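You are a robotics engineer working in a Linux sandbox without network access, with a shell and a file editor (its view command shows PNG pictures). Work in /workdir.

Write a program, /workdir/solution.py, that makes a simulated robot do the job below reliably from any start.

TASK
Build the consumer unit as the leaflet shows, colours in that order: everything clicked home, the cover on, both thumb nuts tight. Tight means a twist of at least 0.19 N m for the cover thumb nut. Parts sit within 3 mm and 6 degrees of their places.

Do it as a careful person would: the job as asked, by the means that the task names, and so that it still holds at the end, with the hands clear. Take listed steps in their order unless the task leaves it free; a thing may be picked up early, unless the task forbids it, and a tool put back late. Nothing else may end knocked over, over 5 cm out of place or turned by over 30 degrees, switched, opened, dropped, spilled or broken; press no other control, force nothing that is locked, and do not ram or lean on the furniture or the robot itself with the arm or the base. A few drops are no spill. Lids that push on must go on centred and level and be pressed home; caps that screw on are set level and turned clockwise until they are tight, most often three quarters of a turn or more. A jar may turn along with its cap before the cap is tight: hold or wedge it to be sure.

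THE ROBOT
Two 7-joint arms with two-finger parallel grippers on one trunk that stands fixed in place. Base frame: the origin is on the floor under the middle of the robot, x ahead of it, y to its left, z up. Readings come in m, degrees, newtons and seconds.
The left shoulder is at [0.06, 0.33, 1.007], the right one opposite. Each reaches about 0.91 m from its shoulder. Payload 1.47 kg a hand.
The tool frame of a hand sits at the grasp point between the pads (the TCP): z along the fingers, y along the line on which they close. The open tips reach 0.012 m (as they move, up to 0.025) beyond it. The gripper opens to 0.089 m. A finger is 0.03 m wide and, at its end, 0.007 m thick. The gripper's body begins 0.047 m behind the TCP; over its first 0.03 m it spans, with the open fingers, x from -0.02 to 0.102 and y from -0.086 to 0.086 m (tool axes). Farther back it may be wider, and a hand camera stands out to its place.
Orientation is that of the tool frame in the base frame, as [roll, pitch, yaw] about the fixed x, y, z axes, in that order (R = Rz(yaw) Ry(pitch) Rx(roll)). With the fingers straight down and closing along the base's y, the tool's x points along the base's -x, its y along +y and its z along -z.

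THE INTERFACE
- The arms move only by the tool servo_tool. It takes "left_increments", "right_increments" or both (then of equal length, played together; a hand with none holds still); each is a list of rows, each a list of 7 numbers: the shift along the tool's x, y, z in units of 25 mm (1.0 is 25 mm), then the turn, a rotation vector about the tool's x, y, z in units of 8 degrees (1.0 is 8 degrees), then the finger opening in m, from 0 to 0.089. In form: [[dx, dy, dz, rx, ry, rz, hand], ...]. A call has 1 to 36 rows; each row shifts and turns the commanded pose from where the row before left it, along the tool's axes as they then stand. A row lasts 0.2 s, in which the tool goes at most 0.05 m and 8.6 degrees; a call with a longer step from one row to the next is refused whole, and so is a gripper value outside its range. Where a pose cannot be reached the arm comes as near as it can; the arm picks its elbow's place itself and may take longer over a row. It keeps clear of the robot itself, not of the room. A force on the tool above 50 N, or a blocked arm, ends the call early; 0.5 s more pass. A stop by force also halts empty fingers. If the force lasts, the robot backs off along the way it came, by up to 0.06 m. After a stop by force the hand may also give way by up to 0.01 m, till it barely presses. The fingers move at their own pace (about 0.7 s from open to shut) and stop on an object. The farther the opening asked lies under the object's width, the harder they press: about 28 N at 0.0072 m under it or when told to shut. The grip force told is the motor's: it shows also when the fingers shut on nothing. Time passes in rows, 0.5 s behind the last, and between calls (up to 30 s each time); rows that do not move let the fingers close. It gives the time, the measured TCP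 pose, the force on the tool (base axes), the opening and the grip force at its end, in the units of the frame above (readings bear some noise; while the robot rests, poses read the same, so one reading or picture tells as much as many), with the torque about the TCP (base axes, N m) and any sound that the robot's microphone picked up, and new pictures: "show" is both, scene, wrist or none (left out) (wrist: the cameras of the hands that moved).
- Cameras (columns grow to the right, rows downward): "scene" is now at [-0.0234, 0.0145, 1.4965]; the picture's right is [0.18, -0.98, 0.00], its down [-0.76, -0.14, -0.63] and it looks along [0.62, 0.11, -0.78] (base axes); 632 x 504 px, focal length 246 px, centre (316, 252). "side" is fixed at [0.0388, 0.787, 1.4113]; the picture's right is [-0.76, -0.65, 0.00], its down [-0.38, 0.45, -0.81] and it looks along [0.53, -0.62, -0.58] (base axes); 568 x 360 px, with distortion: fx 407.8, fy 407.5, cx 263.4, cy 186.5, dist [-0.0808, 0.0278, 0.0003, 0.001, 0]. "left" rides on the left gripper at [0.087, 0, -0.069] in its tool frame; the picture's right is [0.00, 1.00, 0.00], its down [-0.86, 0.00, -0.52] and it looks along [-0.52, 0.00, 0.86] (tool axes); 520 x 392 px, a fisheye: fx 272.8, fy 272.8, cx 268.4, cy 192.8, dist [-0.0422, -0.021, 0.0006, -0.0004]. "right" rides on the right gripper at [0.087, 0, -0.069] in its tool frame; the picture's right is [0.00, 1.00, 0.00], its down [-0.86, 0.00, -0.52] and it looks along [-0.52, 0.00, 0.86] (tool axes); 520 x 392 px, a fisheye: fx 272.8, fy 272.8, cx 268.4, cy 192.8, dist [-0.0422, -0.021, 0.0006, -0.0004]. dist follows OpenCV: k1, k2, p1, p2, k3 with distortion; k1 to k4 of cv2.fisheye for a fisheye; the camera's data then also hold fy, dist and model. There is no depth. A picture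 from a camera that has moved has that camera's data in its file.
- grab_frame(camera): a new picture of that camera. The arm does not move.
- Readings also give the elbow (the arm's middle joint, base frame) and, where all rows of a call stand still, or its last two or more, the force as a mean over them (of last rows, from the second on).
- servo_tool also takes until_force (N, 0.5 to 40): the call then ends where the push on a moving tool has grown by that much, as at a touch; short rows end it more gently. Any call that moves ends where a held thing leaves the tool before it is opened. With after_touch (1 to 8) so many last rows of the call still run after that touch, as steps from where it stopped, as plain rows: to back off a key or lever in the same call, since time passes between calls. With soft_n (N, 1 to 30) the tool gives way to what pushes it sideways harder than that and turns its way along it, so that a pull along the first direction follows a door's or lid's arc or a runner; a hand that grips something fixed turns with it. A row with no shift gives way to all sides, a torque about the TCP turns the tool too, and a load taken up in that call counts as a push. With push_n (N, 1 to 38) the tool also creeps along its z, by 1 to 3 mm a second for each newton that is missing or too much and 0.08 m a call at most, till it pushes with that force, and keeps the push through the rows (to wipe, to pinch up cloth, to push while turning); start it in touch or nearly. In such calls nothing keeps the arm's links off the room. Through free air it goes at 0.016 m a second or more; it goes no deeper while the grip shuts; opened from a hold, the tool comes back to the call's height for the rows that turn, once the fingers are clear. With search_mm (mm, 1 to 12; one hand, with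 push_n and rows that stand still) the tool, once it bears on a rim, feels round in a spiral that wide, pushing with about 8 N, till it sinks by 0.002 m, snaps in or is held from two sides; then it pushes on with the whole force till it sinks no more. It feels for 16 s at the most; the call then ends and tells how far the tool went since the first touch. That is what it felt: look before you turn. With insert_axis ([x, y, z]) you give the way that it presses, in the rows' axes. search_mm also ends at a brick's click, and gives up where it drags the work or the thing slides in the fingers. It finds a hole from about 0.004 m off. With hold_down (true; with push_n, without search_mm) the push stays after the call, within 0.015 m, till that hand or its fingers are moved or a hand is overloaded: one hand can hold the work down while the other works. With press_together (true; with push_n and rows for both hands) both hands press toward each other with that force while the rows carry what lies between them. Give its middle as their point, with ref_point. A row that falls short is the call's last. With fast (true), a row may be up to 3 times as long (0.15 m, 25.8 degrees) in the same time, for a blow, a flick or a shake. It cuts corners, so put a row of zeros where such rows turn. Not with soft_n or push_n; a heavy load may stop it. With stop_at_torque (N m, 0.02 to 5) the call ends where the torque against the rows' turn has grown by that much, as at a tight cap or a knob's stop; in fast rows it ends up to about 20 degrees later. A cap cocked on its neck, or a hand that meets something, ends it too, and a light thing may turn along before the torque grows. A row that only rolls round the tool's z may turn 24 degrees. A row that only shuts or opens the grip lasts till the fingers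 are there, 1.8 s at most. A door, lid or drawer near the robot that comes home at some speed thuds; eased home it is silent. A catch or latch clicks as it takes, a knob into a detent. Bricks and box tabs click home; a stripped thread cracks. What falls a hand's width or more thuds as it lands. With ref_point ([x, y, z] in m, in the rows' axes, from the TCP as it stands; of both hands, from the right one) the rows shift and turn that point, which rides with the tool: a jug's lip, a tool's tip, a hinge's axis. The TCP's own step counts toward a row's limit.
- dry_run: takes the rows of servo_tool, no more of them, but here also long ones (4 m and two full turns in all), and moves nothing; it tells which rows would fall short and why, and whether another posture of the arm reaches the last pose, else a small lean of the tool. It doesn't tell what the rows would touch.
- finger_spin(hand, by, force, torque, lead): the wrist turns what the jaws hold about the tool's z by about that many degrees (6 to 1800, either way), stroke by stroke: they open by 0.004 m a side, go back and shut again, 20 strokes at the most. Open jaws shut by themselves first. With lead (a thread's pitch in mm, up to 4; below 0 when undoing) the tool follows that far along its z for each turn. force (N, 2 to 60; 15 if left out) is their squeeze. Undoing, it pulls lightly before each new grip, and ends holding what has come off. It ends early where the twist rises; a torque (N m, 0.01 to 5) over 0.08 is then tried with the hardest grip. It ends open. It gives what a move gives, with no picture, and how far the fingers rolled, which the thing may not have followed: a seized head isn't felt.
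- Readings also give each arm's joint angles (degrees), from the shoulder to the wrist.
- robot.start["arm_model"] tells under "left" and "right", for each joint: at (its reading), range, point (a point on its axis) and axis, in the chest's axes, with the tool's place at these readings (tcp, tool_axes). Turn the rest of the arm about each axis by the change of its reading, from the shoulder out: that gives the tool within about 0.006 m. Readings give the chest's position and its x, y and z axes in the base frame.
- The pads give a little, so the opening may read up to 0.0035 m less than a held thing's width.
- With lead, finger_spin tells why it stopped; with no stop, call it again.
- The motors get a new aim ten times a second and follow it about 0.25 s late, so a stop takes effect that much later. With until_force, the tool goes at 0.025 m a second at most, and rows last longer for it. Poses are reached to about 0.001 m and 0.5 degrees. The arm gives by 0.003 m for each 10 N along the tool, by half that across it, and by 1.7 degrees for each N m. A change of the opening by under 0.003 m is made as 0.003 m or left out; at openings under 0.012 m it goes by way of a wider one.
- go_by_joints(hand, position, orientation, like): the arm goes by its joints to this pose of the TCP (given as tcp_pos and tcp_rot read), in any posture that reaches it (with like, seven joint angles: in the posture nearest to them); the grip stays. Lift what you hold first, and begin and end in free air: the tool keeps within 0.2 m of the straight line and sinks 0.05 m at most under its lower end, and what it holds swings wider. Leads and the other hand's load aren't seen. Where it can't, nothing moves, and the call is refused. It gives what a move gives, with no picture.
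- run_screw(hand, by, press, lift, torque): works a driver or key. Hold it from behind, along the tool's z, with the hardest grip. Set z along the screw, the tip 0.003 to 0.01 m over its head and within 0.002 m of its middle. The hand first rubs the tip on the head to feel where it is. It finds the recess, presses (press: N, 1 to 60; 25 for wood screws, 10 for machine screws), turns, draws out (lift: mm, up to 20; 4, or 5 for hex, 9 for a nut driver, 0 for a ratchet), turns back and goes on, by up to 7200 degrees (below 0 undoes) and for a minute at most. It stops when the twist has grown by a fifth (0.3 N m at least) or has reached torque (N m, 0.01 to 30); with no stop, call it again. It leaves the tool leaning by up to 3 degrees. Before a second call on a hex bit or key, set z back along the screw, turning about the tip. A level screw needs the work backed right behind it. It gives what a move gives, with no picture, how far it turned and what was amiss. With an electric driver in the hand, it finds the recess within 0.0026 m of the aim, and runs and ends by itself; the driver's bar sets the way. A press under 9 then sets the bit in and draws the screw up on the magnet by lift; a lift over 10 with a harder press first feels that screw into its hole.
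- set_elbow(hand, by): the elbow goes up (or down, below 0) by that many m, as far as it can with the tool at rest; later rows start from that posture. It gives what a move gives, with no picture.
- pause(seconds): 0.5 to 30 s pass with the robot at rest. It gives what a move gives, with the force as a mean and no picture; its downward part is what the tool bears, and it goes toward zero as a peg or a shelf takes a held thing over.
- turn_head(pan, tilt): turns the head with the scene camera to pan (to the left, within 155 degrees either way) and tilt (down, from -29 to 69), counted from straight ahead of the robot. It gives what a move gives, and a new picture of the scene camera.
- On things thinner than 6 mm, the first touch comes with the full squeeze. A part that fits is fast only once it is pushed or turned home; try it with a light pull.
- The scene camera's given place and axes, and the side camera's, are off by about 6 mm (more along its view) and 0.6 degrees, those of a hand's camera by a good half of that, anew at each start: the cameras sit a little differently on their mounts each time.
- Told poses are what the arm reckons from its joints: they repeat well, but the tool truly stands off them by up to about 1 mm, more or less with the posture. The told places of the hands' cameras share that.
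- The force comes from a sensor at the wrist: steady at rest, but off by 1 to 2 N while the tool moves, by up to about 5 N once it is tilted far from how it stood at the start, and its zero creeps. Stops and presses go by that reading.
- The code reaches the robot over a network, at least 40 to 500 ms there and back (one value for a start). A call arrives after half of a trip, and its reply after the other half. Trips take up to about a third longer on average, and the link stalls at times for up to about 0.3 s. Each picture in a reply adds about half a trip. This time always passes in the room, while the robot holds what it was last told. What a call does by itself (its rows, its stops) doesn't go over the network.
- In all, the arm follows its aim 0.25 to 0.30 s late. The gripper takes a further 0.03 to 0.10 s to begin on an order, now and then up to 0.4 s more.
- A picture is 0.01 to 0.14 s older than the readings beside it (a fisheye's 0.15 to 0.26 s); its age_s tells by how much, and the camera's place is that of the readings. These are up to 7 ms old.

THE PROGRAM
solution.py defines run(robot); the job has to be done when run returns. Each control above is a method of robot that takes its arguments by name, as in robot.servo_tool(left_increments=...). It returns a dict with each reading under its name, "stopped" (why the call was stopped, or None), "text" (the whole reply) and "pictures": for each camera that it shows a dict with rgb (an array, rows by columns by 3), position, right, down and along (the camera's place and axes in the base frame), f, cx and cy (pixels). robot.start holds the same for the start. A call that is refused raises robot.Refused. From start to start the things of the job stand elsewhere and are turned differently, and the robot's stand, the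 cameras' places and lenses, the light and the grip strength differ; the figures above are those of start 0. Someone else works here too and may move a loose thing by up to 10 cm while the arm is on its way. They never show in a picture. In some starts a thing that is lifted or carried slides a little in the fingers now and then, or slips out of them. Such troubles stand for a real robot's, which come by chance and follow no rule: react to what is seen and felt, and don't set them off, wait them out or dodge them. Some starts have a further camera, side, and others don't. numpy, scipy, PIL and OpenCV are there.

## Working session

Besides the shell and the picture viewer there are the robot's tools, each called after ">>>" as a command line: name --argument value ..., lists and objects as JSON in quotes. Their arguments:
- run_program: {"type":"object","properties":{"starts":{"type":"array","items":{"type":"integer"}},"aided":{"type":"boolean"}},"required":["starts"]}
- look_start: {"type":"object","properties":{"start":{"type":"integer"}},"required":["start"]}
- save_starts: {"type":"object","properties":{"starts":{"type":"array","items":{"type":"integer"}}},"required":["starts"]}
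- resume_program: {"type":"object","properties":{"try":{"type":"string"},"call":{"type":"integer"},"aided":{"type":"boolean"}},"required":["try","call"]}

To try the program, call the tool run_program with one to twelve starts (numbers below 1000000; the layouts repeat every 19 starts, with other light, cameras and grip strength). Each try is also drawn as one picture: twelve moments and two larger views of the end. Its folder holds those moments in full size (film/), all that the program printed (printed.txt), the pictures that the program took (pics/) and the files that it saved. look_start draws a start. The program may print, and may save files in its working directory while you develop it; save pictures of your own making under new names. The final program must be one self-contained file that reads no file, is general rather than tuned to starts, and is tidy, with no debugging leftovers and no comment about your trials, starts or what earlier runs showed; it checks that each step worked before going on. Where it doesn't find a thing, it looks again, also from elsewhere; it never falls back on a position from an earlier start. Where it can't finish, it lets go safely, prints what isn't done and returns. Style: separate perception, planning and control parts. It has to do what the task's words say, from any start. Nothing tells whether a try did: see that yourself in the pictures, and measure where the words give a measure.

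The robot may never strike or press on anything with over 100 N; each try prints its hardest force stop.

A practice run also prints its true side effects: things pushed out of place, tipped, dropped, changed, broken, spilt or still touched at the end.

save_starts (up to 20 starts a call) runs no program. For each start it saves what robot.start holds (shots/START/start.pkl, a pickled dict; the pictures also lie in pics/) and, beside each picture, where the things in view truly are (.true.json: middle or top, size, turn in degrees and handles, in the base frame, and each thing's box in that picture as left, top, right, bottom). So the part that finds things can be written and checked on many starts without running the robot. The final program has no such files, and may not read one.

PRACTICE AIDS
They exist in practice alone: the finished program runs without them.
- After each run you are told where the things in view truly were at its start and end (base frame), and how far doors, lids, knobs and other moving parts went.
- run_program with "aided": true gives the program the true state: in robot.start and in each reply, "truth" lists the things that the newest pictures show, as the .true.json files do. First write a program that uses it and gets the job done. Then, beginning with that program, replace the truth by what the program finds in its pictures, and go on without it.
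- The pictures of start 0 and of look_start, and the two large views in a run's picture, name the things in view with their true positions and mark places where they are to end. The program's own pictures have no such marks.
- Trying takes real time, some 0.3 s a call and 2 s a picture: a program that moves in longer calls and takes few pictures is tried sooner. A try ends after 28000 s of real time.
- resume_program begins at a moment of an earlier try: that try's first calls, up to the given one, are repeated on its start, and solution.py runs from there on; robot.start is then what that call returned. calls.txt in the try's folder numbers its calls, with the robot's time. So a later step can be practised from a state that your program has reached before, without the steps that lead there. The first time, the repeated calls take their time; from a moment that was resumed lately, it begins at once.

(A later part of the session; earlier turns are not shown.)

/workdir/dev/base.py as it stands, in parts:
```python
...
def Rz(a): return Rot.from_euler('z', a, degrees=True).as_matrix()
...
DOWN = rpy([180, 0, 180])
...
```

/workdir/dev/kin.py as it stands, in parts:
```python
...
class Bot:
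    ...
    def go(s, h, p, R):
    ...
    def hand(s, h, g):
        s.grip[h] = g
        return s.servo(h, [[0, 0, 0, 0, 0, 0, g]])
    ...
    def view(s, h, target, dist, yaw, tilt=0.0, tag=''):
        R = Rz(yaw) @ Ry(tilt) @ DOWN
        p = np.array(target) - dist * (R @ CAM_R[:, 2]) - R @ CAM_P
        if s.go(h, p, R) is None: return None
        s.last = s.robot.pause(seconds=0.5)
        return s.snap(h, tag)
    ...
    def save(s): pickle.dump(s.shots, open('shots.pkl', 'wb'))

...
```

>>> resume_program --try "runs/010_start0" --call 48 --aided true

```text
start 0: the program ran to its end; ended at 264 s after 35 calls; force stops 0; side effects: none; picture: runs/011_start0/film.png
truly, at the start (base frame, m): consumer unit cover middle [0.676, 0.468, 0.761], turned -16.0 degrees; main switch module middle [0.856, -0.231, 0.758], turned 140.0 degrees; surge module middle [0.746, -0.321, 0.749], turned -78.0 degrees; earth leakage module middle [0.598, -0.272, 0.758], turned -102.0 degrees; purple breaker middle [0.654, -0.14, 0.778], turned -91.0 degrees; purple breaker middle [0.598, -0.038, 0.778], turned -103.0 degrees; blue breaker middle [0.769, -0.136, 0.778], turned -99.0 degrees; yellow breaker middle [0.705, -0.194, 0.778], turned -99.0 degrees; green breaker middle [0.585, -0.102, 0.778], turned -95.0 degrees; green breaker middle [0.535, -0.146, 0.778], turned -89.0 degrees; neutral bar middle [0.558, 0.076, 0.747], turned -169.0 degrees; earth bar middle [0.524, 0.243, 0.747], turned -156.0 degrees; cable grommet middle [0.51, -0.212, 0.751], turned -174.0 degrees; cable grommet middle [0.502, 0.157, 0.751], turned 69.0 degrees; blanking plate middle [0.649, -0.352, 0.75], turned 117.0 degrees; cover thumb nut middle [0.458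, 0.388, 0.747], turned 21.0 degrees
truly, at the end (base frame, m): consumer unit cover middle [0.696, 0.134, 0.788], turned -90.0 degrees; main switch module middle [0.856, -0.231, 0.758], turned 140.0 degrees; surge module middle [0.746, -0.321, 0.749], turned -78.0 degrees; earth leakage module middle [0.598, -0.272, 0.758], turned -102.0 degrees; purple breaker middle [0.654, -0.14, 0.778], turned -91.0 degrees; purple breaker middle [0.598, -0.038, 0.778], turned -103.0 degrees; blue breaker middle [0.769, -0.136, 0.778], turned -99.0 degrees; yellow breaker middle [0.705, -0.194, 0.778], turned -99.0 degrees; green breaker middle [0.585, -0.102, 0.778], turned -95.0 degrees; green breaker middle [0.535, -0.146, 0.778], turned -89.0 degrees; neutral bar middle [0.558, 0.076, 0.747], turned -169.0 degrees; earth bar middle [0.524, 0.243, 0.747], turned -156.0 degrees; cable grommet middle [0.51, -0.212, 0.751], turned -174.0 degrees; cable grommet middle [0.502, 0.157, 0.751], turned 69.0 degrees; blanking plate middle [0.649, -0.352, 0.75], turned 117.0 degrees; cover thumb nut middle [0.623, 0.255, 0.816], turned 11.0 degrees
touch 0.8329 t 77.8 [0.6354, 0.1355, 0.8345] [-179.9, 0.1, -0.1] F [0.5, 0.6, 0.7] T [-0.1, 0.07, 0.01] gap 0.0196 0.1 stopped in row 23 (left hand): the force on the tool changed []
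push t 80.0 [0.6371, 0.1349, 0.8342] [-179.8, -0.3, 0.0] F [-9.2, 3.9, 24.6] T [0.15, 0.4, 0.03] gap 0.0203 2.3  []
[([0.696, 0.134, 0.788], -90.0, 0, [0.766, 0.809])]
grip t 86.7 [0.4577, 0.3884, 0.7696] [-179.9, 0.0, 60.1] F [0.4, 0.3, 0.0] T [-0.05, 0.06, 0.0] gap 0.0231 27.2  []
home [0.62307791 0.25544633 0.83678852]
touch t 94.5 [0.6227, 0.2554, 0.8435] [-179.9, 0.0, 60.1] F [0.3, 0.3, 0.1] T [-0.1, 0.05, 0.01] gap 0.0231 27.4 stopped in row 13 (left hand): the force on the tool changed []
[([0.623, 0.255, 0.821], 16.0, 0, [0.814, 0.828])]
push t 96.0 [0.6227, 0.2554, 0.8435] [180.0, 0.1, 60.2] F [-2.8, 0.8, 5.2] T [-0.11, 0.08, 0.03] gap 0.0231 27.8  []
turn t 97.5 [0.6226, 0.2557, 0.8432] [179.9, 0.1, -19.9] F [-2.1, 1.4, 5.4] T [-0.08, 0.14, 0.03] gap 0.0231 27.5  []
turn t 98.9 [0.6227, 0.2557, 0.843] [179.9, 0.2, -99.9] F [-2.0, 1.1, 5.3] T [-0.03, 0.15, 0.03] gap 0.0231 27.3  []
[([0.623, 0.255, 0.82], -144.0, 0, [0.813, 0.827])]
spin t 126.5 [0.623, 0.2559, 0.842] [179.7, 0.1, -100.0] F [0.3, 0.4, -0.2] T [-0.07, 0.05, 0.01] gap 0.0353 0.0  ['fingers rolled: 360.0', 'strokes: 4']
[([0.623, 0.255, 0.82], -145.0, 0, [0.813, 0.827])]
spin t 154.4 [0.6231, 0.2553, 0.8404] [179.5, 0.2, -100.1] F [0.4, 0.2, -0.2] T [-0.03, 0.06, 0.0] gap 0.0353 0.2  ['fingers rolled: 360.0', 'strokes: 4']
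[([0.623, 0.255, 0.819], -145.0, 0, [0.812, 0.826])]
spin t 182.6 [0.6226, 0.256, 0.8394] [179.1, 0.4, -100.3] F [0.3, 0.1, -0.3] T [-0.02, 0.05, 0.0] gap 0.0353 0.1  ['fingers rolled: 360.0', 'strokes: 4']
[([0.623, 0.255, 0.818], -145.0, 0, [0.811, 0.825])]
spin t 210.5 [0.6236, 0.2562, 0.8382] [178.7, 0.5, -100.6] F [0.1, 0.4, -0.3] T [-0.06, 0.02, 0.01] gap 0.0353 0.0  ['fingers rolled: 360.0', 'strokes: 4']
[([0.623, 0.255, 0.817], -146.0, 0, [0.81, 0.824])]
spin t 238.0 [0.6236, 0.2559, 0.8376] [178.3, 0.6, -100.8] F [0.2, 0.5, -0.3] T [-0.07, 0.02, 0.01] gap 0.0353 0.1  ['fingers rolled: 360.0', 'strokes: 4']
[([0.623, 0.255, 0.816], -146.0, 0, [0.809, 0.823])]
spin t 263.9 [0.6229, 0.2566, 0.8372] [179.2, 1.4, -77.9] F [0.1, 0.5, -0.5] T [-0.07, 0.01, 0.0] gap 0.0357 0.0 the twist at the wrist rose to the torque asked for ['fingers rolled: 206.0', 'strokes: 4', 'stopped: the twist at the wrist rose to the torque asked for']
[([0.623, 0.255, 0.816], 11.0, 0, [0.809, 0.823])]
```

```bash
cd /workdir; cat > dev/e9.py <<'EOF'
def run(robot):
    b = Bot(robot)
    park = {'left': [0.36, 0.40, 1.05], 'right': [0.36, -0.40, 1.05]}
    for h in ('left', 'right'):
        b.go(h, park[h], Rz(180) @ DOWN); b.hand(h, 0.0)
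    views = {'left': [(0.55, 0.47), (0.74, 0.42), (0.74, 0.14), (0.55, 0.27), (0.55, 0.07)], 'right': [(0.55, -0.43), (0.74, -0.38), (0.74, -0.14), (0.55, -0.25), (0.55, -0.07)]}
    for h in ('left', 'right'):
        for x, y in views[h]:
            b.view(h, [x, y, 0.74], 0.33, 180, 31, 'survey')
        if h == 'left': cal = [([0.68, 0.12, 0.74], 0.27, 90, 0), ([0.68, 0.10, 0.74], 0.27, -90, 0), ([0.68, 0.12, 0.74], 0.27, -35, 0)]
        else: cal = [([0.67, 0.06, 0.74], 0.27, 75, -5), ([0.66, 0.03, 0.74], 0.27, -100, 20), ([0.67, 0.08, 0.74], 0.28, -10, 0)]
        for tg, d, yaw, tilt in cal: b.view(h, tg, d, yaw, tilt, 'cal')
        b.go(h, park[h], Rz(180) @ DOWN)
    b.save()
EOF
cat dev/base.py dev/kin.py dev/e9.py > solution.py
```

```text
(no output)
```

>>> run_program --starts '[0,1,2,3,4,5,6,7,8,9]'

```text
start 0: the program ran to its end; ended at 74 s after 54 calls; force stops 0; side effects: none; picture: runs/012_start0/film.png
truly, at the start (base frame, m): consumer unit cover middle [0.676, 0.468, 0.761], turned -16.0 degrees; main switch module middle [0.856, -0.231, 0.758], turned 140.0 degrees; surge module middle [0.746, -0.321, 0.749], turned -78.0 degrees; earth leakage module middle [0.598, -0.272, 0.758], turned -102.0 degrees; purple breaker middle [0.654, -0.14, 0.778], turned -91.0 degrees; purple breaker middle [0.598, -0.038, 0.778], turned -103.0 degrees; blue breaker middle [0.769, -0.136, 0.778], turned -99.0 degrees; yellow breaker middle [0.705, -0.194, 0.778], turned -99.0 degrees; green breaker middle [0.585, -0.102, 0.778], turned -95.0 degrees; green breaker middle [0.535, -0.146, 0.778], turned -89.0 degrees; neutral bar middle [0.558, 0.076, 0.747], turned -169.0 degrees; earth bar middle [0.524, 0.243, 0.747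], turned -156.0 degrees; cable grommet middle [0.51, -0.212, 0.751], turned -174.0 degrees; cable grommet middle [0.502, 0.157, 0.751], turned 69.0 degrees; blanking plate middle [0.649, -0.352, 0.75], turned 117.0 degrees; cover thumb nut middle [0.458, 0.388, 0.747], turned 21.0 degrees
truly, at the end (base frame, m): consumer unit cover middle [0.676, 0.468, 0.761], turned -16.0 degrees; main switch module middle [0.856, -0.231, 0.758], turned 140.0 degrees; surge module middle [0.746, -0.321, 0.749], turned -78.0 degrees; earth leakage module middle [0.598, -0.272, 0.758], turned -102.0 degrees; purple breaker middle [0.654, -0.14, 0.778], turned -91.0 degrees; purple breaker middle [0.598, -0.038, 0.778], turned -103.0 degrees; blue breaker middle [0.769, -0.136, 0.778], turned -99.0 degrees; yellow breaker middle [0.705, -0.194, 0.778], turned -99.0 degrees; green breaker middle [0.585, -0.102, 0.778], turned -95.0 degrees; green breaker middle [0.535, -0.146, 0.778], turned -89.0 degrees; neutral bar middle [0.558, 0.076, 0.747], turned -169.0 degrees; earth bar middle [0.524, 0.243, 0.747], turned -156.0 degrees; cable grommet middle [0.51, -0.212, 0.751], turned -174.0 degrees; cable grommet middle [0.502, 0.157, 0.751], turned 69.0 degrees; blanking plate middle [0.649, -0.352, 0.75], turned 117.0 degrees; cover thumb nut middle [0.458, 0.388, 0.747], turned 21.0 degrees

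start 1: the program ran to its end; ended at 81 s after 54 calls; force stops 0; side effects: none; picture: runs/012_start1/film.png
truly, at the start (base frame, m): consumer unit cover middle [0.638, 0.415, 0.761], turned -82.0 degrees; main switch module middle [0.822, -0.086, 0.778], turned 155.0 degrees; surge module middle [0.836, -0.312, 0.749], turned -57.0 degrees; earth leakage module middle [0.631, -0.409, 0.758], turned 79.0 degrees; purple breaker middle [0.639, -0.232, 0.778], turned -100.0 degrees; purple breaker middle [0.522, -0.194, 0.778], turned -74.0 degrees; blue breaker middle [0.808, -0.198, 0.778], turned -109.0 degrees; yellow breaker middle [0.699, -0.286, 0.778], turned -97.0 degrees; green breaker middle [0.645, -0.189, 0.778], turned -93.0 degrees; green breaker middle [0.585, -0.281, 0.778], turned -87.0 degrees; neutral bar middle [0.51, -0.018, 0.747], turned -76.0 degrees; earth bar middle [0.707, -0.142, 0.747], turned -168.0 degrees; cable grommet middle [0.721, -0.211, 0.751], turned -102.0 degrees; cable grommet middle [0.749, -0.348, 0.751], turned -109.0 degrees; blanking plate middle [0.742, -0.432, 0.75], turned -39.0 degrees; cover thumb nut middle [0.469, 0.067, 0.747], turned 131.0 degrees
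truly, at the end (base frame, m): consumer unit cover middle [0.638, 0.415, 0.761], turned -82.0 degrees; main switch module middle [0.822, -0.086, 0.778], turned 155.0 degrees; surge module middle [0.836, -0.312, 0.749], turned -57.0 degrees; earth leakage module middle [0.631, -0.409, 0.758], turned 79.0 degrees; purple breaker middle [0.639, -0.232, 0.778], turned -100.0 degrees; purple breaker middle [0.522, -0.194, 0.778], turned -74.0 degrees; blue breaker middle [0.808, -0.198, 0.778], turned -109.0 degrees; yellow breaker middle [0.699, -0.286, 0.778], turned -97.0 degrees; green breaker middle [0.645, -0.189, 0.778], turned -93.0 degrees; green breaker middle [0.585, -0.281, 0.778], turned -87.0 degrees; neutral bar middle [0.51, -0.018, 0.747], turned -76.0 degrees; earth bar middle [0.707, -0.142, 0.747], turned -168.0 degrees; cable grommet middle [0.721, -0.211, 0.751], turned -102.0 degrees; cable grommet middle [0.749, -0.348, 0.751], turned -109.0 degrees; blanking plate middle [0.742, -0.432, 0.75], turned -39.0 degrees; cover thumb nut middle [0.469, 0.067, 0.747], turned 131.0 degrees

start 2: the program ran to its end; ended at 74 s after 54 calls; force stops 0; side effects: none; picture: runs/012_start2/film.png
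truly, at the start (base frame, m): consumer unit cover middle [0.667, 0.457, 0.761], turned 179.0 degrees; main switch module middle [0.774, -0.162, 0.758], turned -179.0 degrees; surge module middle [0.713, -0.355, 0.749], turned 2.0 degrees; earth leakage module middle [0.831, -0.416, 0.758], turned -113.0 degrees; purple breaker middle [0.636, -0.233, 0.778], turned -86.0 degrees; purple breaker middle [0.513, -0.189, 0.778], turned -68.0 degrees; blue breaker middle [0.763, -0.23, 0.778], turned -93.0 degrees; yellow breaker middle [0.716, -0.282, 0.778], turned -90.0 degrees; green breaker middle [0.614, -0.173, 0.778], turned -108.0 degrees; green breaker middle [0.526, -0.24, 0.778], turned -90.0 degrees; neutral bar middle [0.518, 0.086, 0.747], turned 169.0 degrees; earth bar middle [0.503, -0.056, 0.747], turned -9.0 degrees; cable grommet middle [0.588, 0.2, 0.751], turned -145.0 degrees; cable grommet middle [0.507, -0.36, 0.751], turned 148.0 degrees; blanking plate middle [0.497, -0.299, 0.75], turned -116.0 degrees; cover thumb nut middle [0.781, 0.28, 0.747], turned -99.0 degrees
truly, at the end (base frame, m): consumer unit cover middle [0.667, 0.457, 0.761], turned 179.0 degrees; main switch module middle [0.774, -0.162, 0.758], turned -179.0 degrees; surge module middle [0.713, -0.355, 0.749], turned 2.0 degrees; earth leakage module middle [0.831, -0.416, 0.758], turned -113.0 degrees; purple breaker middle [0.636, -0.233, 0.778], turned -86.0 degrees; purple breaker middle [0.513, -0.189, 0.778], turned -68.0 degrees; blue breaker middle [0.763, -0.23, 0.778], turned -93.0 degrees; yellow breaker middle [0.716, -0.282, 0.778], turned -90.0 degrees; green breaker middle [0.614, -0.173, 0.778], turned -108.0 degrees; green breaker middle [0.526, -0.24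, 0.778], turned -90.0 degrees; neutral bar middle [0.518, 0.086, 0.747], turned 169.0 degrees; earth bar middle [0.503, -0.056, 0.747], turned -9.0 degrees; cable grommet middle [0.588, 0.2, 0.751], turned -145.0 degrees; cable grommet middle [0.507, -0.36, 0.751], turned 148.0 degrees; blanking plate middle [0.497, -0.299, 0.75], turned -116.0 degrees; cover thumb nut middle [0.781, 0.28, 0.747], turned -99.0 degrees

start 3: the program ran to its end; ended at 78 s after 54 calls; force stops 0; side effects: none; picture: runs/012_start3/film.png
truly, at the start (base frame, m): consumer unit cover middle [0.67, 0.416, 0.761], turned 5.0 degrees; main switch module middle [0.817, 0.009, 0.778], turned -12.0 degrees; surge module middle [0.605, -0.36, 0.749], turned 156.0 degrees; earth leakage module middle [0.467, -0.304, 0.758], turned 80.0 degrees; purple breaker middle [0.629, -0.184, 0.778], turned -101.0 degrees; purple breaker middle [0.541, -0.14, 0.778], turned -92.0 degrees; blue breaker middle [0.806, -0.171, 0.778], turned -102.0 degrees; yellow breaker middle [0.662, -0.241, 0.778], turned -113.0 degrees; green breaker middle [0.706, -0.126, 0.778], turned -78.0 degrees; green breaker middle [0.521, -0.204, 0.778], turned -85.0 degrees; neutral bar middle [0.484, 0.229, 0.747], turned -69.0 degrees; earth bar middle [0.781, 0.262, 0.747], turned -17.0 degrees; cable grommet middle [0.534, -0.094, 0.751], turned -158.0 degrees; cable grommet middle [0.532, 0.155, 0.751], turned -77.0 degrees; blanking plate middle [0.786, -0.343, 0.75], turned 42.0 degrees; cover thumb nut middle [0.525, 0.076, 0.747], turned 116.0 degrees
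truly, at the end (base frame, m): consumer unit cover middle [0.67, 0.416, 0.761], turned 5.0 degrees; main switch module middle [0.817, 0.009, 0.778], turned -12.0 degrees; surge module middle [0.605, -0.36, 0.749], turned 156.0 degrees; earth leakage module middle [0.467, -0.304, 0.758], turned 80.0 degrees; purple breaker middle [0.629, -0.184, 0.778], turned -101.0 degrees; purple breaker middle [0.541, -0.14, 0.778], turned -92.0 degrees; blue breaker middle [0.806, -0.171, 0.778], turned -102.0 degrees; yellow breaker middle [0.662, -0.241, 0.778], turned -113.0 degrees; green breaker middle [0.706, -0.126, 0.778], turned -78.0 degrees; green breaker middle [0.521, -0.204, 0.778], turned -85.0 degrees; neutral bar middle [0.484, 0.229, 0.747], turned -69.0 degrees; earth bar middle [0.781, 0.262, 0.747], turned -17.0 degrees; cable grommet middle [0.534, -0.094, 0.751], turned -158.0 degrees; cable grommet middle [0.532, 0.155, 0.751], turned -77.0 degrees; blanking plate middle [0.786, -0.343, 0.75], turned 42.0 degrees; cover thumb nut middle [0.525, 0.076, 0.747], turned 116.0 degrees

start 4: the program ran to its end; ended at 91 s after 54 calls; force stops 0; side effects: none; picture: runs/012_start4/film.png
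truly, at the start (base frame, m): consumer unit cover middle [0.609, 0.296, 0.761], turned -148.0 degrees; main switch module middle [0.735, -0.228, 0.758], turned -23.0 degrees; surge module middle [0.533, -0.171, 0.774], turned 15.0 degrees; earth leakage module middle [0.673, -0.457, 0.758], turned 81.0 degrees; purple breaker middle [0.589, -0.316, 0.778], turned -88.0 degrees; purple breaker middle [0.449, -0.169, 0.778], turned -95.0 degrees; blue breaker middle [0.722, -0.343, 0.778], turned -57.0 degrees; yellow breaker middle [0.579, -0.377, 0.778], turned -102.0 degrees; green breaker middle [0.595, -0.241, 0.778], turned -85.0 degrees; green breaker middle [0.492, -0.264, 0.778], turned -94.0 degrees; neutral bar middle [0.525, -0.007, 0.747], turned 110.0 degrees; earth bar middle [0.441, 0.081, 0.747], turned -59.0 degrees; cable grommet middle [0.769, -0.075, 0.751], turned 132.0 degrees; cable grommet middle [0.779, -0.143, 0.751], turned -88.0 degrees; blanking plate middle [0.487, -0.397, 0.75], turned -172.0 degrees; cover thumb nut middle [0.426, -0.097, 0.747], turned 149.0 degrees
truly, at the end (base frame, m): consumer unit cover middle [0.609, 0.296, 0.761], turned -148.0 degrees; main switch module middle [0.735, -0.228, 0.758], turned -23.0 degrees; surge module middle [0.533, -0.171, 0.774], turned 15.0 degrees; earth leakage module middle [0.673, -0.457, 0.758], turned 81.0 degrees; purple breaker middle [0.589, -0.316, 0.778], turned -88.0 degrees; purple breaker middle [0.449, -0.169, 0.778], turned -95.0 degrees; blue breaker middle [0.722, -0.343, 0.778], turned -57.0 degrees; yellow breaker middle [0.579, -0.377, 0.778], turned -102.0 degrees; green breaker middle [0.595, -0.241, 0.778], turned -85.0 degrees; green breaker middle [0.492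, -0.264, 0.778], turned -94.0 degrees; neutral bar middle [0.525, -0.007, 0.747], turned 110.0 degrees; earth bar middle [0.441, 0.081, 0.747], turned -59.0 degrees; cable grommet middle [0.769, -0.075, 0.751], turned 132.0 degrees; cable grommet middle [0.779, -0.143, 0.751], turned -88.0 degrees; blanking plate middle [0.487, -0.397, 0.75], turned -172.0 degrees; cover thumb nut middle [0.426, -0.097, 0.747], turned 149.0 degrees

start 5: the program ran to its end; ended at 78 s after 54 calls; force stops 0; side effects: none; picture: runs/012_start5/film.png
truly, at the start (base frame, m): consumer unit cover middle [0.674, 0.481, 0.761], turned 42.0 degrees; main switch module middle [0.704, -0.128, 0.778], turned -6.0 degrees; surge module middle [0.752, -0.386, 0.749], turned -6.0 degrees; earth leakage module middle [0.49, -0.417, 0.758], turned -164.0 degrees; purple breaker middle [0.586, -0.18, 0.778], turned -67.0 degrees; purple breaker middle [0.475, -0.08, 0.778], turned -105.0 degrees; blue breaker middle [0.721, -0.207, 0.778], turned -76.0 degrees; yellow breaker middle [0.511, -0.238, 0.778], turned -101.0 degrees; green breaker middle [0.586, -0.111, 0.778], turned -83.0 degrees; green breaker middle [0.458, -0.16, 0.778], turned -114.0 degrees; neutral bar middle [0.444, 0.266, 0.747], turned -175.0 degrees; earth bar middle [0.528, 0.096, 0.747], turned -80.0 degrees; cable grommet middle [0.797, 0.033, 0.751], turned -118.0 degrees; cable grommet middle [0.786, -0.268, 0.751], turned 16.0 degrees; blanking plate middle [0.678, -0.267, 0.75], turned -60.0 degrees; cover thumb nut middle [0.504, 0.022, 0.747], turned 25.0 degrees
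truly, at the end (base frame, m): consumer unit cover middle [0.674, 0.481, 0.761], turned 42.0 degrees; main switch module middle [0.704, -0.128, 0.778], turned -6.0 degrees; surge module middle [0.752, -0.386, 0.749], turned -6.0 degrees; earth leakage module middle [0.49, -0.417, 0.758], turned -164.0 degrees; purple breaker middle [0.586, -0.18, 0.778], turned -67.0 degrees; purple breaker middle [0.475, -0.08, 0.778], turned -105.0 degrees; blue breaker middle [0.721, -0.207, 0.778], turned -76.0 degrees; yellow breaker middle [0.511, -0.238, 0.778], turned -101.0 degrees; green breaker middle [0.586, -0.111, 0.778], turned -83.0 degrees; green breaker middle [0.458, -0.16, 0.778], turned -114.0 degrees; neutral bar middle [0.444, 0.266, 0.747], turned -175.0 degrees; earth bar middle [0.528, 0.096, 0.747], turned -80.0 degrees; cable grommet middle [0.797, 0.033, 0.751], turned -118.0 degrees; cable grommet middle [0.786, -0.268, 0.751], turned 16.0 degrees; blanking plate middle [0.678, -0.267, 0.75], turned -60.0 degrees; cover thumb nut middle [0.504, 0.022, 0.747], turned 25.0 degrees

start 6: the program ran to its end; ended at 86 s after 54 calls; force stops 0; side effects: none; picture: runs/012_start6/film.png
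truly, at the start (base frame, m): consumer unit cover middle [0.698, 0.526, 0.761], turned -121.0 degrees; main switch module middle [0.504, -0.288, 0.758], turned -114.0 degrees; surge module middle [0.747, -0.282, 0.749], turned 112.0 degrees; earth leakage module middle [0.881, -0.118, 0.758], turned -78.0 degrees; purple breaker middle [0.628, -0.123, 0.778], turned -76.0 degrees; purple breaker middle [0.502, -0.075, 0.778], turned -74.0 degrees; blue breaker middle [0.748, -0.197, 0.778], turned -99.0 degrees; yellow breaker middle [0.643, -0.174, 0.778], turned -99.0 degrees; green breaker middle [0.655, -0.078, 0.778], turned -91.0 degrees; green breaker middle [0.522, -0.154, 0.778], turned -91.0 degrees; neutral bar middle [0.52, 0.069, 0.747], turned 155.0 degrees; earth bar middle [0.457, 0.17, 0.747], turned -119.0 degrees; cable grommet middle [0.559, -0.019, 0.751], turned 107.0 degrees; cable grommet middle [0.748, -0.1, 0.751], turned -45.0 degrees; blanking plate middle [0.641, -0.26, 0.75], turned -111.0 degrees; cover thumb nut middle [0.519, 0.253, 0.747], turned -49.0 degrees
truly, at the end (base frame, m): consumer unit cover middle [0.698, 0.526, 0.761], turned -121.0 degrees; main switch module middle [0.504, -0.288, 0.758], turned -114.0 degrees; surge module middle [0.747, -0.282, 0.749], turned 112.0 degrees; earth leakage module middle [0.881, -0.118, 0.758], turned -78.0 degrees; purple breaker middle [0.628, -0.123, 0.778], turned -76.0 degrees; purple breaker middle [0.502, -0.075, 0.778], turned -74.0 degrees; blue breaker middle [0.748, -0.197, 0.778], turned -99.0 degrees; yellow breaker middle [0.643, -0.174, 0.778], turned -99.0 degrees; green breaker middle [0.655, -0.078, 0.778], turned -91.0 degrees; green breaker middle [0.522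, -0.154, 0.778], turned -91.0 degrees; neutral bar middle [0.52, 0.069, 0.747], turned 155.0 degrees; earth bar middle [0.457, 0.17, 0.747], turned -119.0 degrees; cable grommet middle [0.559, -0.019, 0.751], turned 107.0 degrees; cable grommet middle [0.748, -0.1, 0.751], turned -45.0 degrees; blanking plate middle [0.641, -0.26, 0.75], turned -111.0 degrees; cover thumb nut middle [0.519, 0.253, 0.747], turned -49.0 degrees

start 7: the program ran to its end; ended at 92 s after 54 calls; force stops 0; side effects: none; picture: runs/012_start7/film.png
truly, at the start (base frame, m): consumer unit cover middle [0.775, 0.353, 0.761], turned 165.0 degrees; main switch module middle [0.618, -0.466, 0.758], turned -124.0 degrees; surge module middle [0.874, -0.358, 0.749], turned -74.0 degrees; earth leakage module middle [0.467, -0.368, 0.758], turned 91.0 degrees; purple breaker middle [0.597, -0.299, 0.778], turned -79.0 degrees; purple breaker middle [0.461, -0.2, 0.778], turned -119.0 degrees; blue breaker middle [0.702, -0.303, 0.778], turned -90.0 degrees; yellow breaker middle [0.599, -0.372, 0.778], turned -88.0 degrees; green breaker middle [0.571, -0.233, 0.778], turned -95.0 degrees; green breaker middle [0.472, -0.286, 0.778], turned -80.0 degrees; neutral bar middle [0.504, 0.086, 0.747], turned 104.0 degrees; earth bar middle [0.478, -0.016, 0.747], turned -146.0 degrees; cable grommet middle [0.665, -0.241, 0.751], turned 178.0 degrees; cable grommet middle [0.506, -0.528, 0.751], turned -179.0 degrees; blanking plate middle [0.747, -0.368, 0.75], turned -69.0 degrees; cover thumb nut middle [0.476, 0.251, 0.747], turned -88.0 degrees
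truly, at the end (base frame, m): consumer unit cover middle [0.775, 0.353, 0.761], turned 165.0 degrees; main switch module middle [0.618, -0.466, 0.758], turned -124.0 degrees; surge module middle [0.874, -0.358, 0.749], turned -74.0 degrees; earth leakage module middle [0.467, -0.368, 0.758], turned 91.0 degrees; purple breaker middle [0.597, -0.299, 0.778], turned -79.0 degrees; purple breaker middle [0.461, -0.2, 0.778], turned -119.0 degrees; blue breaker middle [0.702, -0.303, 0.778], turned -90.0 degrees; yellow breaker middle [0.599, -0.372, 0.778], turned -88.0 degrees; green breaker middle [0.571, -0.233, 0.778], turned -95.0 degrees; green breaker middle [0.472, -0.286, 0.778], turned -80.0 degrees; neutral bar middle [0.504, 0.086, 0.747], turned 104.0 degrees; earth bar middle [0.478, -0.016, 0.747], turned -146.0 degrees; cable grommet middle [0.665, -0.241, 0.751], turned 178.0 degrees; cable grommet middle [0.506, -0.528, 0.751], turned -179.0 degrees; blanking plate middle [0.747, -0.368, 0.75], turned -69.0 degrees; cover thumb nut middle [0.476, 0.251, 0.747], turned -88.0 degrees

start 8: the program ran to its end; ended at 74 s after 54 calls; force stops 0; side effects: none; picture: runs/012_start8/film.png
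truly, at the start (base frame, m): consumer unit cover middle [0.75, 0.39, 0.761], turned 3.0 degrees; main switch module middle [0.595, -0.552, 0.758], turned -79.0 degrees; surge module middle [0.801, -0.381, 0.749], turned 2.0 degrees; earth leakage module middle [0.671, -0.384, 0.758], turned 155.0 degrees; purple breaker middle [0.584, -0.277, 0.778], turned -90.0 degrees; purple breaker middle [0.478, -0.159, 0.778], turned -104.0 degrees; blue breaker middle [0.728, -0.289, 0.778], turned -81.0 degrees; yellow breaker middle [0.586, -0.351, 0.778], turned -98.0 degrees; green breaker middle [0.606, -0.236, 0.778], turned -97.0 degrees; green breaker middle [0.481, -0.211, 0.778], turned -78.0 degrees; neutral bar middle [0.669, 0.234, 0.747], turned -172.0 degrees; earth bar middle [0.524, 0.143, 0.747], turned -86.0 degrees; cable grommet middle [0.456, 0.118, 0.751], turned 87.0 degrees; cable grommet middle [0.759, -0.02, 0.751], turned 57.0 degrees; blanking plate middle [0.449, -0.373, 0.75], turned -35.0 degrees; cover thumb nut middle [0.509, -0.352, 0.747], turned -158.0 degrees
truly, at the end (base frame, m): consumer unit cover middle [0.75, 0.39, 0.761], turned 3.0 degrees; main switch module middle [0.595, -0.552, 0.758], turned -79.0 degrees; surge module middle [0.801, -0.381, 0.749], turned 2.0 degrees; earth leakage module middle [0.671, -0.384, 0.758], turned 155.0 degrees; purple breaker middle [0.584, -0.277, 0.778], turned -90.0 degrees; purple breaker middle [0.478, -0.159, 0.778], turned -104.0 degrees; blue breaker middle [0.728, -0.289, 0.778], turned -81.0 degrees; yellow breaker middle [0.586, -0.351, 0.778], turned -98.0 degrees; green breaker middle [0.606, -0.236, 0.778], turned -97.0 degrees; green breaker middle [0.481, -0.211,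 0.778], turned -78.0 degrees; neutral bar middle [0.669, 0.234, 0.747], turned -172.0 degrees; earth bar middle [0.524, 0.143, 0.747], turned -86.0 degrees; cable grommet middle [0.456, 0.118, 0.751], turned 87.0 degrees; cable grommet middle [0.759, -0.02, 0.751], turned 57.0 degrees; blanking plate middle [0.449, -0.373, 0.75], turned -35.0 degrees; cover thumb nut middle [0.509, -0.352, 0.747], turned -158.0 degrees

start 9: the program ran to its end; ended at 88 s after 54 calls; force stops 0; side effects: none; picture: runs/012_start9/film.png
truly, at the start (base frame, m): consumer unit cover middle [0.72, 0.411, 0.761], turned -15.0 degrees; main switch module middle [0.854, -0.353, 0.758], turned 169.0 degrees; surge module middle [0.67, -0.49, 0.749], turned -47.0 degrees; earth leakage module middle [0.677, -0.371, 0.758], turned -14.0 degrees; purple breaker middle [0.635, -0.257, 0.778], turned -91.0 degrees; purple breaker middle [0.506, -0.181, 0.778], turned -95.0 degrees; blue breaker middle [0.761, -0.208, 0.778], turned -86.0 degrees; yellow breaker middle [0.676, -0.297, 0.778], turned -92.0 degrees; green breaker middle [0.633, -0.201, 0.778], turned -69.0 degrees; green breaker middle [0.509, -0.22, 0.778], turned -90.0 degrees; neutral bar middle [0.63, 0.25, 0.747], turned 176.0 degrees; earth bar middle [0.501, 0.071, 0.747], turned 95.0 degrees; cable grommet middle [0.515, 0.183, 0.751], turned 176.0 degrees; cable grommet middle [0.488, -0.352, 0.751], turned 141.0 degrees; blanking plate middle [0.516, -0.099, 0.75], turned -16.0 degrees; cover thumb nut middle [0.554, -0.021, 0.747], turned 131.0 degrees
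truly, at the end (base frame, m): consumer unit cover middle [0.72, 0.411, 0.761], turned -15.0 degrees; main switch module middle [0.854, -0.353, 0.758], turned 169.0 degrees; surge module middle [0.67, -0.49, 0.749], turned -47.0 degrees; earth leakage module middle [0.677, -0.371, 0.758], turned -14.0 degrees; purple breaker middle [0.635, -0.257, 0.778], turned -91.0 degrees; purple breaker middle [0.506, -0.181, 0.778], turned -95.0 degrees; blue breaker middle [0.761, -0.208, 0.778], turned -86.0 degrees; yellow breaker middle [0.676, -0.297, 0.778], turned -92.0 degrees; green breaker middle [0.633, -0.201, 0.778], turned -69.0 degrees; green breaker middle [0.509, -0.22, 0.778], turned -90.0 degrees; neutral bar middle [0.63, 0.25, 0.747], turned 176.0 degrees; earth bar middle [0.501, 0.071, 0.747], turned 95.0 degrees; cable grommet middle [0.515, 0.183, 0.751], turned 176.0 degrees; cable grommet middle [0.488, -0.352, 0.751], turned 141.0 degrees; blanking plate middle [0.516, -0.099, 0.75], turned -16.0 degrees; cover thumb nut middle [0.554, -0.021, 0.747], turned 131.0 degrees
```

```bash
cd /workdir; ls -la . dev runs | head -100; wc -l dev/*.py
```

```text
.:
total 44
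drwxr-xr-x  8 agent agent  4096 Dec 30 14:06 .
drwxr-xr-x 22 root  root   4096 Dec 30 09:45 ..
drwxr-xr-x  2 agent agent  4096 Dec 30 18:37 dev
drwxr-xr-x  2 agent agent  4096 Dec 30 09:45 pics
drwxr-xr-x 27 agent agent  4096 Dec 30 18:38 runs
drwxr-xr-x 21 agent agent  4096 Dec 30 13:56 shots
-rw-r--r--  1 agent agent 10349 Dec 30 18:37 solution.py
drwxr-xr-x  3 agent agent  4096 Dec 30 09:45 start0
drwxr-xr-x  2 agent agent  4096 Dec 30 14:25 v

dev:
total 88
drwxr-xr-x 2 agent agent 4096 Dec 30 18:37 .
drwxr-xr-x 8 agent agent 4096 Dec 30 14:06 ..
-rw-r--r-- 1 agent agent 2668 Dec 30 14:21 ba.py
-rw-r--r-- 1 agent agent 2540 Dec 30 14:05 base.py
-rw-r--r-- 1 agent agent 1382 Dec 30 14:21 cam.py
-rw-r--r-- 1 agent agent  803 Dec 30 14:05 e1.py
-rw-r--r-- 1 agent agent  481 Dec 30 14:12 e2.py
-rw-r--r-- 1 agent agent 2059 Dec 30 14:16 e3.py
-rw-r--r-- 1 agent agent 1306 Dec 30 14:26 e4.py
-rw-r--r-- 1 agent agent 2084 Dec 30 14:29 e5.py
-rw-r--r-- 1 agent agent 2387 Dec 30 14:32 e6.py
-rw-r--r-- 1 agent agent 2249 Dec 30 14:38 e7.py
-rw-r--r-- 1 agent agent 1417 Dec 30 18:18 e8.py
-rw-r--r-- 1 agent agent  891 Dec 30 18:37 e9.py
-rw-r--r-- 1 agent agent 6976 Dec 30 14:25 fit.py
-rw-r--r-- 1 agent agent 1542 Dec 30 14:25 fitbase.py
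-rw-r--r-- 1 agent agent 2255 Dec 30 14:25 fitparts.py
-rw-r--r-- 1 agent agent 6918 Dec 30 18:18 kin.py
-rw-r--r-- 1 agent agent  793 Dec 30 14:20 sheet.py
-rw-r--r-- 1 agent agent  664 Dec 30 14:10 up.py

runs:
total 108
drwxr-xr-x 27 agent agent 4096 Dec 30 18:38 .
drwxr-xr-x  8 agent agent 4096 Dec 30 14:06 ..
drwxr-xr-x  3 agent agent 4096 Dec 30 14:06 002_start1
drwxr-xr-x  4 agent agent 4096 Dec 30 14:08 003_start0
drwxr-xr-x  4 agent agent 4096 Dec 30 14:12 004_start1
drwxr-xr-x  4 agent agent 4096 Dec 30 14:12 004_start2
drwxr-xr-x  4 agent agent 4096 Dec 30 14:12 004_start3
drwxr-xr-x  4 agent agent 4096 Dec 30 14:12 004_start4
drwxr-xr-x  4 agent agent 4096 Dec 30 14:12 004_start5
drwxr-xr-x  4 agent agent 4096 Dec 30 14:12 004_start6
drwxr-xr-x  4 agent agent 4096 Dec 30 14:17 005_start0
drwxr-xr-x  4 agent agent 4096 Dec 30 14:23 006_start0
drwxr-xr-x  4 agent agent 4096 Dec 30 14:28 007_start0
drwxr-xr-x  4 agent agent 4096 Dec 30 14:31 008_start0
drwxr-xr-x  4 agent agent 4096 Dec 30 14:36 009_start0
drwxr-xr-x  4 agent agent 4096 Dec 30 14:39 010_start0
drwxr-xr-x  4 agent agent 4096 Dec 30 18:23 011_start0
drwxr-xr-x  4 agent agent 4096 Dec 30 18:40 012_start0
drwxr-xr-x  4 agent agent 4096 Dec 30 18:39 012_start1
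drwxr-xr-x  4 agent agent 4096 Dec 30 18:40 012_start2
drwxr-xr-x  4 agent agent 4096 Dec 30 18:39 012_start3
drwxr-xr-x  4 agent agent 4096 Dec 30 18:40 012_start4
drwxr-xr-x  4 agent agent 4096 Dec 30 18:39 012_start5
drwxr-xr-x  4 agent agent 4096 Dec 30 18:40 012_start6
drwxr-xr-x  4 agent agent 4096 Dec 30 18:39 012_start7
drwxr-xr-x  4 agent agent 4096 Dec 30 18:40 012_start8
drwxr-xr-x  4 agent agent 4096 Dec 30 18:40 012_start9
   48 dev/ba.py
   51 dev/base.py
   24 dev/cam.py
   15 dev/e1.py
   12 dev/e2.py
   20 dev/e3.py
   20 dev/e4.py
   35 dev/e5.py
   37 dev/e6.py
   29 dev/e7.py
   23 dev/e8.py
   14 dev/e9.py
  115 dev/fit.py
   18 dev/fitbase.py
   33 dev/fitparts.py
   98 dev/kin.py
   14 dev/sheet.py
   17 dev/up.py
  623 total
```

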